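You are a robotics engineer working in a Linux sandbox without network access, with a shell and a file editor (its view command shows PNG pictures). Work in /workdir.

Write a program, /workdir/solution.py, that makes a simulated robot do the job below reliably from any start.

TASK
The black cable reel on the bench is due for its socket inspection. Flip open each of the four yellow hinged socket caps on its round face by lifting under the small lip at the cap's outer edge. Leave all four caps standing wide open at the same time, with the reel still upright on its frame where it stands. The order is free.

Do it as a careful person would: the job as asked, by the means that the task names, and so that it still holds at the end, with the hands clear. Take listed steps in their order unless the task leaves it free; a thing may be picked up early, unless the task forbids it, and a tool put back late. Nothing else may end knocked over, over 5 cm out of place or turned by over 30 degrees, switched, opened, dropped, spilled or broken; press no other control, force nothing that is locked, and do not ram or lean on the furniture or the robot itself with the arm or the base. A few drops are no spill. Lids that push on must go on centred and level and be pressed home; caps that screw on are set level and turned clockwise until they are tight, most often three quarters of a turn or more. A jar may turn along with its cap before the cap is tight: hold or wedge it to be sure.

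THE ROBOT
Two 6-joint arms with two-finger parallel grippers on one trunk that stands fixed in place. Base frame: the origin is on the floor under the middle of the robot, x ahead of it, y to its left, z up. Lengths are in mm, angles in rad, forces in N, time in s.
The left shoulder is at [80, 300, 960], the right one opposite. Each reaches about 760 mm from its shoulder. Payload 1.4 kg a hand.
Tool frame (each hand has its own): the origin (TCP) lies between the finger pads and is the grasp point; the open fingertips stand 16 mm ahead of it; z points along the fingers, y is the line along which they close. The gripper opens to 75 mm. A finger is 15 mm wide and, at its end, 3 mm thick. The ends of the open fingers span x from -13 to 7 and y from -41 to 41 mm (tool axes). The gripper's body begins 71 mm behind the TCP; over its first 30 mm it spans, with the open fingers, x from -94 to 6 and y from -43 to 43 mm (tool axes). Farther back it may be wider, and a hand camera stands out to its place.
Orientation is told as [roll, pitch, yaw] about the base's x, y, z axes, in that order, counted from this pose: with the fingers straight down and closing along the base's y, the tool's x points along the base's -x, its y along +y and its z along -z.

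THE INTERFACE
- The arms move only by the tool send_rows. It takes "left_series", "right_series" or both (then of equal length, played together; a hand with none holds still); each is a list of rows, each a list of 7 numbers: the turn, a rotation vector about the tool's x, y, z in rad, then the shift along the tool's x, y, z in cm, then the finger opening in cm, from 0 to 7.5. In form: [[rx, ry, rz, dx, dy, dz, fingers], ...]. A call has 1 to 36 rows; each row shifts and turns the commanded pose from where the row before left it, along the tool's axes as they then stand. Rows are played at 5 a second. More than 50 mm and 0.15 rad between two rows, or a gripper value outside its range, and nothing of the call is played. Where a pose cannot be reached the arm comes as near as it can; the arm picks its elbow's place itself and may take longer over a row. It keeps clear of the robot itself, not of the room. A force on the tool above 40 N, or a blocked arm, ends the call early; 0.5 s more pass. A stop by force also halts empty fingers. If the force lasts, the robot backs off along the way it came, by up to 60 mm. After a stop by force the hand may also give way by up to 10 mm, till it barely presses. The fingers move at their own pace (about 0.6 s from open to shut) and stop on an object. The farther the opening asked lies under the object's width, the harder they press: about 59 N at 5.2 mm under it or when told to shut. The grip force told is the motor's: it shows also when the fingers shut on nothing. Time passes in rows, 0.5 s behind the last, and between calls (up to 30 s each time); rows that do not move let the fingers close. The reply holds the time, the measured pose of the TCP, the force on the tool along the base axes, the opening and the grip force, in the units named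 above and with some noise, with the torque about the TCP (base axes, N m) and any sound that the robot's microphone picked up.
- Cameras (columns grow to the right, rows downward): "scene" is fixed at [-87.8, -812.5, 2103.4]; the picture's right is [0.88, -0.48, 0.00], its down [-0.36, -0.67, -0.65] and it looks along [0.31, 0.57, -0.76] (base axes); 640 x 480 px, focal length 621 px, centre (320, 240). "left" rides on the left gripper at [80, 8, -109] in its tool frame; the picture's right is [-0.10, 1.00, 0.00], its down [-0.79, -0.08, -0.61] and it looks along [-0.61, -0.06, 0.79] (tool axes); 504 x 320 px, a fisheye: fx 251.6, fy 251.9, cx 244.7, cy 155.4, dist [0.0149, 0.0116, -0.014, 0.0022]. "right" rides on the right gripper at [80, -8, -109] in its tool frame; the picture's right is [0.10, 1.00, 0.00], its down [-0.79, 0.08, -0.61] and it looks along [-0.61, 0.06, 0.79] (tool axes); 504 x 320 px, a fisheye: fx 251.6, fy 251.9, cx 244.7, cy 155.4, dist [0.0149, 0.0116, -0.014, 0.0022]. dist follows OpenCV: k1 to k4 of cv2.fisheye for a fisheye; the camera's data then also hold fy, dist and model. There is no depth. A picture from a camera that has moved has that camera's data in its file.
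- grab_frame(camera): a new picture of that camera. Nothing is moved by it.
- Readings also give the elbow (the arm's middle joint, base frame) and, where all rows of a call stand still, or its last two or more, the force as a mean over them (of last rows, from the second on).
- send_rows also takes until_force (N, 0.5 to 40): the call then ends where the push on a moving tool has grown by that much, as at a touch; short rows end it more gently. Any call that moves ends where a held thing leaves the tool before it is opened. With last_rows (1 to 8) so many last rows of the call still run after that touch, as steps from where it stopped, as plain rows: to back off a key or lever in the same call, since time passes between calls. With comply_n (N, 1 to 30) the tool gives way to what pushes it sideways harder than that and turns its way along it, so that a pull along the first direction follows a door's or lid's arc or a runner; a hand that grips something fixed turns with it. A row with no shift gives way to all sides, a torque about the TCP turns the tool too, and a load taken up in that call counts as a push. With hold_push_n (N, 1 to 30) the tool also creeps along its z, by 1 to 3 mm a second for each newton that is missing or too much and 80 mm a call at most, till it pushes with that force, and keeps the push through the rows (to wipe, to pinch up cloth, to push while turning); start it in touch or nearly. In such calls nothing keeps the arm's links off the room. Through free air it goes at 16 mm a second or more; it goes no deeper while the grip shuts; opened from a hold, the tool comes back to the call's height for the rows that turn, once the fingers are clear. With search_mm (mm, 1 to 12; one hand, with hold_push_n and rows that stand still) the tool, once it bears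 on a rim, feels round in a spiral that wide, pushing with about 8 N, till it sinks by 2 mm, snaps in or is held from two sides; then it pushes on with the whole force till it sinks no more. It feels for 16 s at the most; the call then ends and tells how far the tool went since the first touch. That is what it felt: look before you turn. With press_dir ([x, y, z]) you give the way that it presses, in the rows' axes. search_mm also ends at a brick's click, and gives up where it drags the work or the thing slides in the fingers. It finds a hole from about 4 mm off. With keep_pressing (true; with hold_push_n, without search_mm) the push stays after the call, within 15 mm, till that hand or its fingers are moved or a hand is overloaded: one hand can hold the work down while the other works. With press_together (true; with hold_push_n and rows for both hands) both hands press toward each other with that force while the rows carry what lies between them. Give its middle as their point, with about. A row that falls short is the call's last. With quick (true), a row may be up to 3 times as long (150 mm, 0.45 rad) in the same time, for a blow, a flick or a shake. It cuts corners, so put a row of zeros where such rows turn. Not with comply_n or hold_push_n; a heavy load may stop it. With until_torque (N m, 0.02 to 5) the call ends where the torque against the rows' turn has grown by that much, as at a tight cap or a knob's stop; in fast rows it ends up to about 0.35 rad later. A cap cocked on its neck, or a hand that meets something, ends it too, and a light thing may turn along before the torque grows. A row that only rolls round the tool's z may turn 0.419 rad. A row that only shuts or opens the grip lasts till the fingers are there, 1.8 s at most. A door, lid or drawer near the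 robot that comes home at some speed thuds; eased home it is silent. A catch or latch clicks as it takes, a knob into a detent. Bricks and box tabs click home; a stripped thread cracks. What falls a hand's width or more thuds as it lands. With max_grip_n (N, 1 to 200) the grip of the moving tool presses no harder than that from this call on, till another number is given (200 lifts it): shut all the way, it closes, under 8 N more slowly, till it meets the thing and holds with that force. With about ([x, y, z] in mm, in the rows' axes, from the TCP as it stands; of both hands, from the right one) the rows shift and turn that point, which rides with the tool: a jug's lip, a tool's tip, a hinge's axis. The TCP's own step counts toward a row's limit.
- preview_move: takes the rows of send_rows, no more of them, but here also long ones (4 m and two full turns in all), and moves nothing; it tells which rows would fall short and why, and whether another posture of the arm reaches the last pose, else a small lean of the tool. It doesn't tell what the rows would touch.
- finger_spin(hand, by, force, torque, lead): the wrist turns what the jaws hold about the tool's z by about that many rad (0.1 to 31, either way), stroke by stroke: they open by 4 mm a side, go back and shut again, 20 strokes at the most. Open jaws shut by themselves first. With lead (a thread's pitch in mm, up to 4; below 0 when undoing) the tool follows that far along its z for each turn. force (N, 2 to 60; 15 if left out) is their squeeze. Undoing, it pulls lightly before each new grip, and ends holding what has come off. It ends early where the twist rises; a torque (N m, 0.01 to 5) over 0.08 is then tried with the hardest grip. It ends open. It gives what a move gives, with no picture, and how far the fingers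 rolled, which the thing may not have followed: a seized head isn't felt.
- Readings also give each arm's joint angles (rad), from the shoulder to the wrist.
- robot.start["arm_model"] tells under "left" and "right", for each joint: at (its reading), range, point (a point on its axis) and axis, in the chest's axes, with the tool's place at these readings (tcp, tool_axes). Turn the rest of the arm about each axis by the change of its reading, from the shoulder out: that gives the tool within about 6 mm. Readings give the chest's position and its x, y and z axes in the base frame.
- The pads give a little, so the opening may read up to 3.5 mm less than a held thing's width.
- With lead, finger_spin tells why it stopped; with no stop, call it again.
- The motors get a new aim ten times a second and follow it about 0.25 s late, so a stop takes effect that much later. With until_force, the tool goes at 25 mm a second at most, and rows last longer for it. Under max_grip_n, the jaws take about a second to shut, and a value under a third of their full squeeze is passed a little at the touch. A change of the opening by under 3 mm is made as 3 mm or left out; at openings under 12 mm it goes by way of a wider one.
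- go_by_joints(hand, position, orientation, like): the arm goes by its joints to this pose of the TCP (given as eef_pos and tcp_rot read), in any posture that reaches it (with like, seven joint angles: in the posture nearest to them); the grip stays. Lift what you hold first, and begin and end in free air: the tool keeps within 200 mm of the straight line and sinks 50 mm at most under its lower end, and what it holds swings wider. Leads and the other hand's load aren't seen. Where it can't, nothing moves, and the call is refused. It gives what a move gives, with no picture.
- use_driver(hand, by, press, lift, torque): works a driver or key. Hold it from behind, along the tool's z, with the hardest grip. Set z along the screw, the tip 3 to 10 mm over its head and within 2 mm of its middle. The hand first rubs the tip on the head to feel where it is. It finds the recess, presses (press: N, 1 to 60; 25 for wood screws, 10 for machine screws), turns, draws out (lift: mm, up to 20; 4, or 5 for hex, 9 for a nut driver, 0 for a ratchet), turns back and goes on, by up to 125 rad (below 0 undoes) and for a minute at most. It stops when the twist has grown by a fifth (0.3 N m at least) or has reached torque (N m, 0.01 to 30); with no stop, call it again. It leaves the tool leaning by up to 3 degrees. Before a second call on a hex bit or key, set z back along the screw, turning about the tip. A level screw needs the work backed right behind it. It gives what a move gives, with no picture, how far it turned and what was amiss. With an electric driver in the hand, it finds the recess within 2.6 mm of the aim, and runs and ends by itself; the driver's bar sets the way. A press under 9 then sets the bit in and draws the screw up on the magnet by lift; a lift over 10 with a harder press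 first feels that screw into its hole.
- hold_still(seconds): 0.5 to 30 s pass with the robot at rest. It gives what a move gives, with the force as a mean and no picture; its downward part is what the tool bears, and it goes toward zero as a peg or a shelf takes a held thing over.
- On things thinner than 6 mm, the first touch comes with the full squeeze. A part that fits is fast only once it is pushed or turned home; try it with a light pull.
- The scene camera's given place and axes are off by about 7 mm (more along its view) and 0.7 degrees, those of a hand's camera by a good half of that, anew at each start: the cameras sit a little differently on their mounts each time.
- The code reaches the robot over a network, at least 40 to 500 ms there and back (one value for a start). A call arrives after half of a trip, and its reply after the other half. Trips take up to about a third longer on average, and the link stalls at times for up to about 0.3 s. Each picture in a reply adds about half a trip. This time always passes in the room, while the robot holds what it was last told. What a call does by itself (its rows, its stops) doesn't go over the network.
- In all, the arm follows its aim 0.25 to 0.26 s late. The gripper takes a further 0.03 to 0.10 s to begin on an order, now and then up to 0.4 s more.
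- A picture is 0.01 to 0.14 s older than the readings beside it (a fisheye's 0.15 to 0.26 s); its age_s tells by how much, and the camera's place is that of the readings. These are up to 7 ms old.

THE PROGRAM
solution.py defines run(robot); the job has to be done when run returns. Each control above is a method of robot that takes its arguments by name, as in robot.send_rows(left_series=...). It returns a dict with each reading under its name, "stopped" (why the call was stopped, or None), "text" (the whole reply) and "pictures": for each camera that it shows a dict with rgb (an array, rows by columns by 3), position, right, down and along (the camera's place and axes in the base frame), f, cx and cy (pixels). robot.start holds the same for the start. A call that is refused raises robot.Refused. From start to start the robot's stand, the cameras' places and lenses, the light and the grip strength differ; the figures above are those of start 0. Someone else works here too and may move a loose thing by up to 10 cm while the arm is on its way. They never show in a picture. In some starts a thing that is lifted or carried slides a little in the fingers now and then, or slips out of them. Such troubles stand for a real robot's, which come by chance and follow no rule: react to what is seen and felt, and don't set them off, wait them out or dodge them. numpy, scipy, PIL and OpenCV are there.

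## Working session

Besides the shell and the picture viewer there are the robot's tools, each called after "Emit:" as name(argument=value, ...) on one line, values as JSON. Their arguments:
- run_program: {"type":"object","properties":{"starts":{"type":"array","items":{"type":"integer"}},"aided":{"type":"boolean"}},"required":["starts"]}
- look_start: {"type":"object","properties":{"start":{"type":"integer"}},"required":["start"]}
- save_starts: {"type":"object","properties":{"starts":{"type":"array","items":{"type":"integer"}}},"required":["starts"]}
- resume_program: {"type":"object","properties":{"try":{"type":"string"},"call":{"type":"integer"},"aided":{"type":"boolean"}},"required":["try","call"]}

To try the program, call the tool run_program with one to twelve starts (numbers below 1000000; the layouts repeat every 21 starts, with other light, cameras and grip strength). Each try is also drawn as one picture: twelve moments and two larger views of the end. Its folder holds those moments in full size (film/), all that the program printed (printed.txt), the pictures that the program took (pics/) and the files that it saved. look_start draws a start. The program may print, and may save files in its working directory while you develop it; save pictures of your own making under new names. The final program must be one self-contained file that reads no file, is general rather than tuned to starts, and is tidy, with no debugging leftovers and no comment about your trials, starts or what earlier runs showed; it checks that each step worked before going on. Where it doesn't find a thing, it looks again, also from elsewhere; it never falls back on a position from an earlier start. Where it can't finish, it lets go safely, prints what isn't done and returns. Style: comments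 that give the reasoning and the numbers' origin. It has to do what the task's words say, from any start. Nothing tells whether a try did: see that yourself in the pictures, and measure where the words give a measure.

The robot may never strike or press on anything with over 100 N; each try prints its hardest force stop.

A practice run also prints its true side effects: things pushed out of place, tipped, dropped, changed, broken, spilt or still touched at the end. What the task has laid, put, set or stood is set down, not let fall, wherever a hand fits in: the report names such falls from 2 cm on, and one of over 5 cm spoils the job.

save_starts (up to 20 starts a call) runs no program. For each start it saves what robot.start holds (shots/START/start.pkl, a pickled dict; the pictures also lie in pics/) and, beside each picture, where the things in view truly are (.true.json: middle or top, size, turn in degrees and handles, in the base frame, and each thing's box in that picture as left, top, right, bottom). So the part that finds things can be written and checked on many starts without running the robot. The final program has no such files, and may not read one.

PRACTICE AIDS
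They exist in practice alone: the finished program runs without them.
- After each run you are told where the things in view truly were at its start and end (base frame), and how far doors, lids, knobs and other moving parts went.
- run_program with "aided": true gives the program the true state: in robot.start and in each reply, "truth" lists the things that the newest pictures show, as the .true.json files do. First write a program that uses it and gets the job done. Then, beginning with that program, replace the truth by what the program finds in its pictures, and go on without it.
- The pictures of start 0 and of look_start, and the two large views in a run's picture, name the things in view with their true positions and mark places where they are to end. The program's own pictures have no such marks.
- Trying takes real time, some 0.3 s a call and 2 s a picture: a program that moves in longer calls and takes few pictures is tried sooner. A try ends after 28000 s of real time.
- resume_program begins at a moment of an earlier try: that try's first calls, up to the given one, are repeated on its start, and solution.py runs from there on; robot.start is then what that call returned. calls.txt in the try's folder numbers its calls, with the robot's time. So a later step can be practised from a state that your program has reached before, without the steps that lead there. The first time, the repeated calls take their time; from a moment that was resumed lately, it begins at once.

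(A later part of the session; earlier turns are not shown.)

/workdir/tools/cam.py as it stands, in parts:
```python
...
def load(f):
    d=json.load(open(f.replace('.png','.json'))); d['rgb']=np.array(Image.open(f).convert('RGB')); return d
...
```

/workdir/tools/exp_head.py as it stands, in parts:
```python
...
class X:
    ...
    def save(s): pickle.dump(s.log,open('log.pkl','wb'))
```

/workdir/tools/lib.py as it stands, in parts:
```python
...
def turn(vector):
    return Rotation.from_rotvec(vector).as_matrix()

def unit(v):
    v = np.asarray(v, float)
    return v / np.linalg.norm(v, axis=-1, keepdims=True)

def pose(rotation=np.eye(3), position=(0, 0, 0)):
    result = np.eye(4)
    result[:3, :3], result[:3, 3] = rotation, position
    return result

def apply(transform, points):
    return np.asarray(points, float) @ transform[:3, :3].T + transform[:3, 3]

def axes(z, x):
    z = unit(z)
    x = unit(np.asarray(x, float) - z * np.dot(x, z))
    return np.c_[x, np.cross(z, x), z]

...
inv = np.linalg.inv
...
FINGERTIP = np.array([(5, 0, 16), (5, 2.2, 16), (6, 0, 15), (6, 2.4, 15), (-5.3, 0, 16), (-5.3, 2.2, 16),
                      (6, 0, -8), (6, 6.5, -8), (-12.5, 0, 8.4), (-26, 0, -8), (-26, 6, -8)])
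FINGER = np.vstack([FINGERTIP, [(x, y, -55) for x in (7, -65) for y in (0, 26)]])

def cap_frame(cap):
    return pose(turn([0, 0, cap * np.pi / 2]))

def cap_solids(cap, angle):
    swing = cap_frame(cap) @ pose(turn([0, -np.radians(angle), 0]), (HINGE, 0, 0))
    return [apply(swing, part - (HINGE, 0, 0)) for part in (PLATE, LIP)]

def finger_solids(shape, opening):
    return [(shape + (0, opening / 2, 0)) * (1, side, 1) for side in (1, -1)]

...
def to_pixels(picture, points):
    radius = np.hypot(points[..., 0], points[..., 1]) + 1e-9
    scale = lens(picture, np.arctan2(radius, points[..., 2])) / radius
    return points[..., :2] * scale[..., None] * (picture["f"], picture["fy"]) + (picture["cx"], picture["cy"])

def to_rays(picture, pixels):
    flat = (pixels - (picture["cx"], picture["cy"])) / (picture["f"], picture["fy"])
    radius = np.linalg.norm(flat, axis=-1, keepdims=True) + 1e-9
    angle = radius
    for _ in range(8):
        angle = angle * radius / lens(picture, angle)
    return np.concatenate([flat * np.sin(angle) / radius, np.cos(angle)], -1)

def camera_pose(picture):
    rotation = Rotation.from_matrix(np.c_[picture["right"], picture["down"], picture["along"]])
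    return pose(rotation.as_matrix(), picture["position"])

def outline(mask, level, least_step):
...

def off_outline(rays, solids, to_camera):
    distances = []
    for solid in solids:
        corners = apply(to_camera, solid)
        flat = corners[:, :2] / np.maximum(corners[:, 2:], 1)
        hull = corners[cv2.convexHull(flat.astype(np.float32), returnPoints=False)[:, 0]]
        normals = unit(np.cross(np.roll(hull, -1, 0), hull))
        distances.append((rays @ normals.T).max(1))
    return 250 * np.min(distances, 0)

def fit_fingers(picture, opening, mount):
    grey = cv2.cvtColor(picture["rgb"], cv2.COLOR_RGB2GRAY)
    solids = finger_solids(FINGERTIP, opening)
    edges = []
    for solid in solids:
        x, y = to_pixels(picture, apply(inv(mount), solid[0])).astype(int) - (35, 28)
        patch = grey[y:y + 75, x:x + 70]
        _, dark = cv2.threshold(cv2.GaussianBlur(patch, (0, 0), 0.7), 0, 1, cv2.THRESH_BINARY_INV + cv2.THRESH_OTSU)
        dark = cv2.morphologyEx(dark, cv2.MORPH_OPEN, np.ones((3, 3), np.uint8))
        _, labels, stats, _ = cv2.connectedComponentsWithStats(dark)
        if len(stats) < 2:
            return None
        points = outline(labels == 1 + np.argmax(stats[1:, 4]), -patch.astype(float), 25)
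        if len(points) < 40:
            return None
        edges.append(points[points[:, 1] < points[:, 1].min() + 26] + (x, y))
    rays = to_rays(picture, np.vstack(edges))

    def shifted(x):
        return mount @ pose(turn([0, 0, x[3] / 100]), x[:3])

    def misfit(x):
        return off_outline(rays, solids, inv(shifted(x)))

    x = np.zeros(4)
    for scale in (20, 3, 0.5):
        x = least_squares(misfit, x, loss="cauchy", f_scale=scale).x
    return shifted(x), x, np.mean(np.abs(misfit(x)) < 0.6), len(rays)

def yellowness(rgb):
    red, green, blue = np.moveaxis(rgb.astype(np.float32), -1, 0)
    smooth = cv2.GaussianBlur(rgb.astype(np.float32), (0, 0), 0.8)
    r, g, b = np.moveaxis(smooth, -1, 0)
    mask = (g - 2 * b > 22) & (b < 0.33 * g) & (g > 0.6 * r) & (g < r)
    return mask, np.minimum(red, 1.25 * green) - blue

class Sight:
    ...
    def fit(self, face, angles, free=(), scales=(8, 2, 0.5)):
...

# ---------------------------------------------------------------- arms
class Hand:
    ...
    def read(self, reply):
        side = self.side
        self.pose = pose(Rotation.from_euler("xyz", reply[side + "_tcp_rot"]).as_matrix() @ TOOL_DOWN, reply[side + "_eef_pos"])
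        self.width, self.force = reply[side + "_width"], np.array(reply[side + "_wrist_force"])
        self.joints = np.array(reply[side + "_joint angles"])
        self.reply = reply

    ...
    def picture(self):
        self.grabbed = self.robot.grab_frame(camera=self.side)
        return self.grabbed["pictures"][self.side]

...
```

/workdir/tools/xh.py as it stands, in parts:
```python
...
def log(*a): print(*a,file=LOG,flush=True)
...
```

View /workdir/view/a.png

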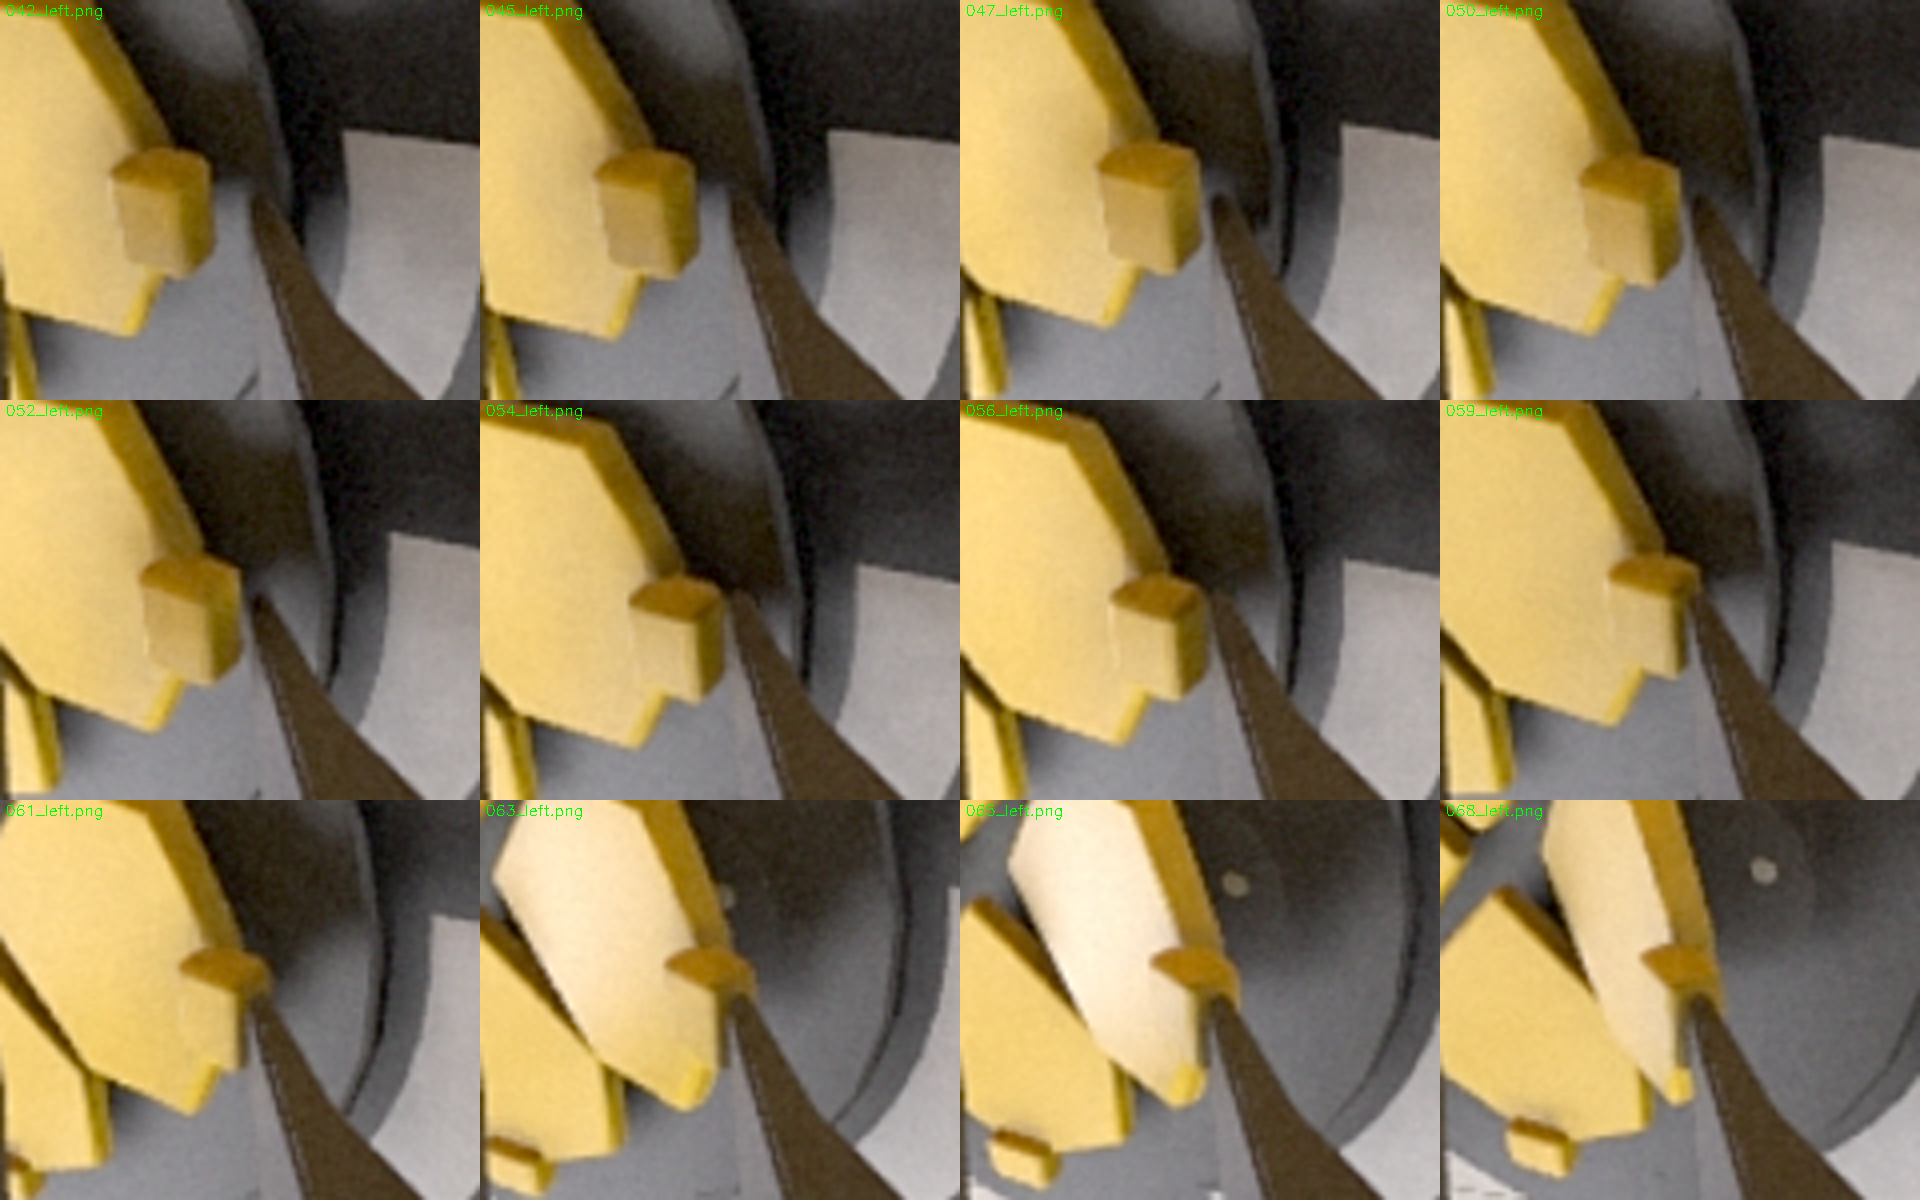

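```bash
cd /workdir && cat > tools/dbg.py <<'E'
import sys,glob; sys.path.insert(0,'tools')
from cam import load
from lib import *
from PIL import Image
np.set_printoptions(precision=1,suppress=True,linewidth=200)
def draw(p,to_cam,solids,E=(),sc=3,im=None,col=(255,0,255)):
    if im is None: im=cv2.resize((255*(p['rgb']/255.)**0.8).astype(np.uint8),None,fx=sc,fy=sc,interpolation=cv2.INTER_CUBIC)
    for V in solids:
        V=apply(to_cam,V); h=cv2.convexHull((V[:,:2]/V[:,2:]).astype(np.float32),returnPoints=False)[:,0]
        pts=np.vstack([np.linspace(a,b,6) for a,b in zip(V[h],V[np.roll(h,-1)])])
        cv2.polylines(im,[(((to_pixels(p,pts)+.5)*sc-.5)*16).astype(np.int32)],True,col,1,cv2.LINE_AA,4)
    for e in E: cv2.circle(im,(int((e[0]+.5)*sc),int((e[1]+.5)*sc)),1,(0,255,255),-1)
    return im
def allsolids(a): return [s for k in range(4) for s in cap_solids(k,a[k])]
def grid(ims,c,out='view/a.png'):
    ims=list(ims)+[np.zeros_like(ims[0])]*(-len(ims)%c)
    Image.fromarray(np.vstack([np.hstack(ims[i:i+c]) for i in range(0,len(ims),c)])).save(out)
def mount0(side):
    s=1 if side=='left' else -1
    A=np.array([[-0.0974*s,0.9952,0],[-0.7876,-0.0771*s,-0.6114],[-0.6085,-0.0596*s,0.7913]]).T
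    return pose(Rotation.from_matrix(A).as_matrix(),(80.1,7.9*s,-108.8))
TRUEF=pose(axes([-1,0,0],[0,-.264,.965]),(561,79.7,1052.3))
E
cat > tools/t2.py <<'E'
from dbg import *
fs=sorted(glob.glob('runs/006_start0/pics/*_left.png')); m0=mount0('left'); m,x,q,n=fit_fingers(load(fs[1]),75,m0); ims=[]
for i,a in ((3,0),(7,0),(17,2),(24,26.7),(29,90),(32,76)):
    p=load(fs[i]); S=Sight(p,camera_pose(p)@inv(m0)@m,finger_solids(FINGER,35),inv(m)); A=[0,a,0,0]
    F,A,q,n=S.fit(TRUEF,A); print(F[:3,3],q,n)
    im=draw(p,inv(S.camera)@F,allsolids(A),S.edges); draw(p,inv(m),finger_solids(FINGERTIP,35),im=im,col=(0,255,0)); ims.append(im[:620,330:970])
grid(ims,3)
E
python3 tools/t2.py
```

```text
[ 561.3   80.9 1046.7] 0.7655502392344498 418
[ 560.3   79.5 1048.7] 0.6331877729257642 458
[ 561.8   83.4 1048.3] 0.7076923076923077 390
[ 566.3   74.4 1048.4] 0.6053333333333333 375
[ 576.    75.1 1048.3] 0.6524390243902439 328
[ 571.7   76.  1046.6] 0.6952380952380952 315
```

View /workdir/view/a.png

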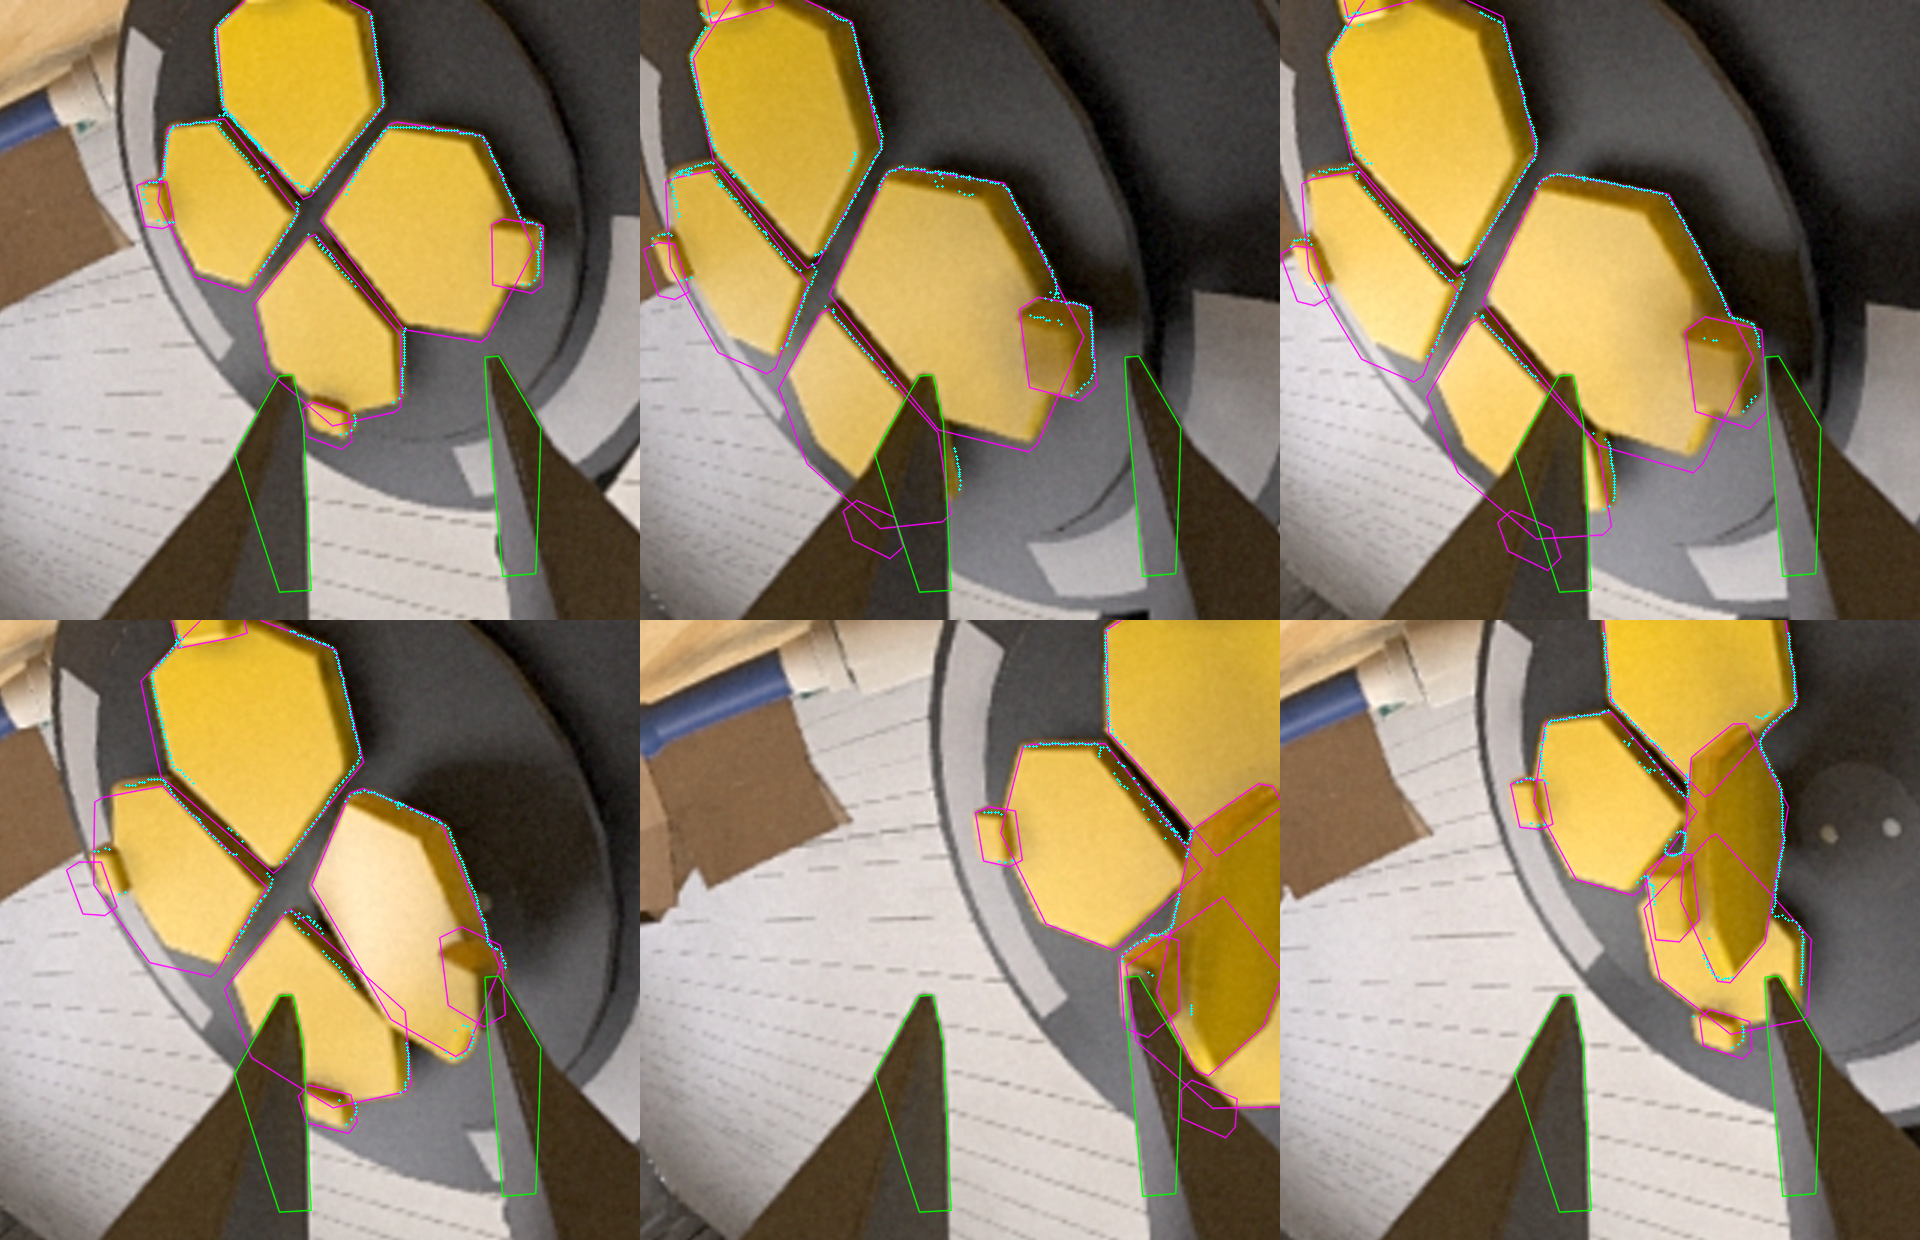

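```bash
cd /workdir && python3 - <<'E'
s=open('tools/lib.py').read()
a=s.index('def yellowness'); b=s.index('# ---------------------------------------------------------------- arms')
new='''def paint(picture, solids, to_camera):
    canvas = np.zeros(picture["rgb"].shape[:2], np.uint8)
    for solid in solids:
        hull = silhouette(solid, to_camera)
        border = np.linspace(hull, np.roll(hull, -1, 0), 3, endpoint=False, axis=1).reshape(-1, 3)
        cv2.fillPoly(canvas, [np.round(to_pixels(picture, border) * 16).astype(np.int32)], 1, shift=4)
    return canvas > 0

def face_solids(angles):
    return [solid for cap, angle in enumerate(angles) for solid in cap_solids(cap, angle)]

class Sight:
    def __init__(self, picture, camera, fingers, to_camera):
        self.picture, self.camera = picture, camera
        red, green, blue = np.moveaxis(picture["rgb"].astype(np.float32), -1, 0)
        level = np.minimum(red, 1.25 * green) - blue
        red, green, blue, smooth = (cv2.GaussianBlur(c, (0, 0), 0.8) for c in (red, green, blue, level))
        self.free = cv2.dilate(paint(picture, fingers, to_camera).astype(np.uint8), np.ones((7, 7))) == 0
        self.pure = (green - 2 * blue > 40) & (blue < 0.3 * green) & (green > 0.62 * red) & (green < red) & self.free
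        full = np.percentile(smooth[self.pure], 80) if self.pure.sum() > 100 else 255
        self.other = (smooth < 0.15 * full) & self.free
        edges = outline(smooth > 0.33 * full, level, 0.2 * full)
        column, row = np.round(edges).astype(int).T
        self.edges = edges[self.free[row, column]]
        self.rays = to_rays(picture, self.edges)

    def mismatch(self, face, angles):
        to_camera = inv(self.camera) @ face
        caps = paint(self.picture, face_solids(angles), to_camera)
        around = paint(self.picture, [SURROUND], to_camera)
        wrong = np.sum(caps & self.other) + np.sum(around & ~caps & self.pure)
        return wrong / (np.sum(around & self.free & (caps | self.pure)) + 1)

    def scan(self, face, angles, cap):
        trials = np.tile(np.array(angles, float), (21, 1)); trials[:, cap] = np.arange(0, 101, 5)
        return trials[np.argmin([self.mismatch(face, t) for t in trials])]

    def fit(self, face, angles, free=(), gates=(20, 6, 2)):
        angles = np.array(angles, float); free = list(free)
        start = inv(self.camera) @ face

        def state(x):
            now = angles.copy(); now[free] += x[6:]
            return start @ pose(turn(x[:3] / 60), x[3:6]), now

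        def misfit(x, rays):
            to_camera, now = state(x)
            return off_outline(rays, face_solids(now), to_camera)
        x = np.zeros(6 + len(free))
        for gate in gates:
            rays = self.rays[np.abs(misfit(x, self.rays)) < gate]
            x = least_squares(lambda x: np.r_[misfit(x, rays), x * 0.05], x, loss="cauchy", f_scale=gate / 4, max_nfev=25, xtol=1e-3, ftol=1e-4).x
        to_camera, now = state(x)
        r = np.abs(misfit(x, self.rays))
        face = self.camera @ to_camera
        return face, now, self.mismatch(face, now), np.sum(r < 1)

    def search(self):
        merged = cv2.morphologyEx(self.pure.astype(np.uint8), cv2.MORPH_CLOSE, np.ones((15, 15), np.uint8))
        count, labels, stats, centres = cv2.connectedComponentsWithStats(merged)
        best = None
        for i in 1 + np.argsort(-stats[1:, 4])[:2]:
            area = np.sum(self.pure & (labels == i))
            if area < 600: continue
            ray = self.camera[:3, :3] @ to_rays(self.picture, centres[i])
            distance = self.picture["f"] * np.sqrt(11500 * 0.9 / area)
            for spin in np.radians([-30, 0, 30]):
                guess = pose(axes([-1, 0, 0], [0, 0, 1]) @ turn([0, 0, spin]), self.camera[:3, 3] + ray * distance)
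                found = self.fit(guess, np.zeros(4))
                if best is None or found[2] < best[2]:
                    best = found
        return best

'''
s=s[:a]+new+s[b:]
a=s.index('def off_outline'); b=s.index('def fit_fingers')
s=s[:a]+'''def silhouette(solid, to_camera):
    corners = apply(to_camera, solid)
    flat = corners[:, :2] / np.maximum(corners[:, 2:], 1)
    return corners[cv2.convexHull(flat.astype(np.float32), returnPoints=False)[:, 0]]

def off_outline(rays, solids, to_camera):
    distances = []
    for solid in solids:
        hull = silhouette(solid, to_camera)
        distances.append((rays @ unit(np.cross(np.roll(hull, -1, 0), hull)).T).max(1))
    return 250 * np.min(distances, 0)

'''+s[b:]
s=s.replace("def cap_frame(cap)","SURROUND = np.array([(r * np.cos(a), r * np.sin(a), z) for r, z in ((95, 0), (55, 65)) for a in np.arange(12) * np.pi / 6])\n\ndef cap_frame(cap)")
open('tools/lib.py','w').write(s)
E
cat > tools/t2.py <<'E'
from dbg import *
import re,time
fs=sorted(glob.glob('runs/006_start0/pics/*_left.png')); m0=mount0('left'); m,x,q,n=fit_fingers(load(fs[1]),75,m0); ims=[]
L=[l for l in open('runs/006_start0/log.txt') if 'LOOK' in l]; F=TRUEF
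for i in range(3,len(fs)):
    a=float(L[i-3].split('] [')[-1].split(',')[3])
    p=load(fs[i]); S=Sight(p,camera_pose(p)@inv(m0)@m,finger_solids(FINGER,35),inv(m)); t0=time.time()
    A=S.scan(F,[0,0,0,0],1); a0=A[1]
    F,A,q,n=S.fit(F,A,[1]); tool=camera_pose(p)@inv(m0); T=inv(F@cap_frame(1))@tool
    tip=apply(T,[0.5,17.5,16]); c,s=np.cos(np.radians(a)),np.sin(np.radians(a))
    print(fs[i][-12:-9],F[:3,3],f'{q:.3f}',n,'ang',a,a0,round(A[1],1),'tip',tip,'incap',np.array([20+(tip[0]-20)*c+tip[2]*s,-(tip[0]-20)*s+tip[2]*c]),f'{time.time()-t0:.1f}')
    if i in (3,7,17,24,29,32):
        im=draw(p,inv(S.camera)@F,allsolids(A),S.edges); draw(p,inv(m),finger_solids(FINGERTIP,35),im=im,col=(0,255,0)); ims.append(im[:620,330:970])
grid(ims,3)
E
python3 tools/t2.py
```

```text
009 [ 565.1   77.8 1046.4] 0.003 512 ang 0.0 0.0 0.5 tip [97.7  0.4 64.5] incap [97.7 64.5] 0.2
011 [ 564.8   79.3 1047.6] 0.002 505 ang 0.0 0.0 -0.4 tip [90.9  3.9 27.4] incap [90.9 27.4] 0.1
014 [ 564.1   80.7 1047.1] 0.002 527 ang 0.0 0.0 -0.1 tip [93.1 -1.8 18.4] incap [93.1 18.4] 0.1
016 [ 562.9   78.8 1047.7] 0.004 522 ang 0.0 5.0 0.2 tip [88.9  3.6  7.6] incap [88.9  7.6] 0.1
018 [ 563.1   78.7 1047.6] 0.003 504 ang 0.0 0.0 0.0 tip [84.4 -6.2  1. ] incap [84.4  1. ] 0.1
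020 [ 563.3   79.8 1047.6] 0.004 513 ang 0.0 0.0 -0.0 tip [82.7 -4.5 -0.8] incap [82.7 -0.8] 0.1
023 [ 563.3   79.6 1047.4] 0.004 508 ang 0.0 0.0 -0.0 tip [82.6 -4.5 -1. ] incap [82.6 -1. ] 0.1
026 [ 563.5   79.6 1047.3] 0.004 501 ang 0.0 0.0 0.0 tip [82.4 -4.6 -1. ] incap [82.4 -1. ] 0.1
029 [ 565.4   79.1 1047.7] 0.004 529 ang 0.0 0.0 0.5 tip [81.7 -4.1 -0.7] incap [81.7 -0.7] 0.1
033 [ 565.4   79.1 1047.6] 0.005 532 ang 0.0 0.0 0.2 tip [81.6 -4.1 -0.9] incap [81.6 -0.9] 0.1
035 [ 565.2   79.  1047.8] 0.005 524 ang 0.0 0.0 -0.1 tip [81.7 -4.  -1.1] incap [81.7 -1.1] 0.1
038 [ 565.2   79.  1047.7] 0.005 525 ang 0.0 0.0 0.0 tip [81.6 -4.1 -1.1] incap [81.6 -1.1] 0.1
042 [ 565.5   79.  1047.5] 0.005 519 ang 0.0 0.0 -0.0 tip [81.6 -4.  -1.1] incap [81.6 -1.1] 0.1
045 [ 565.8   78.3 1047.7] 0.005 521 ang 0.0 0.0 0.3 tip [81.1 -4.  -0.8] incap [81.1 -0.8] 0.1
047 [ 565.7   80.5 1047.7] 0.004 526 ang 1.0 0.0 0.8 tip [76.8 -6.2 -0.4] incap [76.8 -1.3] 0.1
050 [ 566.    81.9 1047.5] 0.005 511 ang 2.0 0.0 1.5 tip [76.8 -4.   0.5] incap [76.8 -1.5] 0.1
052 [ 565.9   81.7 1047.5] 0.005 504 ang 3.4 5.0 2.5 tip [76.5 -4.1  1.5] incap [76.5 -1.8] 0.1
054 [ 565.1   79.2 1047.9] 0.005 516 ang 0.5 5.0 0.4 tip [79.   2.4  3.1] incap [79.   2.6] 0.1
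056 [ 564.3   79.3 1047.9] 0.005 498 ang 2.2 5.0 1.5 tip [78.6  2.5  4.8] incap [78.7  2.5] 0.1
059 [ 564.7   78.4 1048. ] 0.003 515 ang 0.9 0.0 0.4 tip [79.1  1.5  8.2] incap [79.3  7.2] 0.1
061 [ 565.3   77.6 1047.6] 0.002 506 ang 9.8 10.0 9.0 tip [77.8  1.6 18.8] incap [80.1  8.7] 0.1
063 [ 566.    76.3 1047.5] 0.002 471 ang 20.1 20.0 18.5 tip [74.2  1.7 28.8] incap [80.8  8.4] 0.1
065 [ 566.4   75.6 1047.5] 0.002 453 ang 26.7 25.0 24.8 tip [70.9  1.8 35. ] incap [81.1  8.4] 0.1
068 [ 566.3   74.6 1047.3] 0.003 473 ang 37.2 35.0 34.0 tip [64.8  1.7 42.8] incap [81.6  7. ] 0.1
070 [ 567.5   74.5 1046.8] 0.003 456 ang 46.0 45.0 43.0 tip [57.7  1.4 49.4] incap [81.7  7.1] 0.1
072 [ 570.1   70.6 1046.7] 0.003 457 ang 58.8 60.0 54.5 tip [47.4  1.5 55.5] incap [81.7  5.3] 0.1
074 [ 576.4   74.2 1048.2] 0.006 380 ang 90.4 85.0 91.1 tip [15.1  2.3 63.1] incap [83.1  4.5] 0.1
077 [ 577.    74.4 1048.4] 0.005 354 ang 95.0 95.0 95.4 tip [ 7.4  2.1 62. ] incap [82.9  7.2] 0.1
079 [ 577.4   75.4 1048.8] 0.006 353 ang 93.7 95.0 94.3 tip [ 9.5  3.1 62.5] incap [83.1  6.4] 0.1
081 [ 573.8   73.  1046.8] 0.004 335 ang 76.3 80.0 76.9 tip [63.6 -5.8 73.7] incap [101.9 -24.9] 0.1
085 [ 572.5   71.5 1044.5] 0.003 296 ang 76.3 80.0 77.2 tip [ 87.2  -8.7 102.8] incap [135.8 -40.9] 0.1
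```

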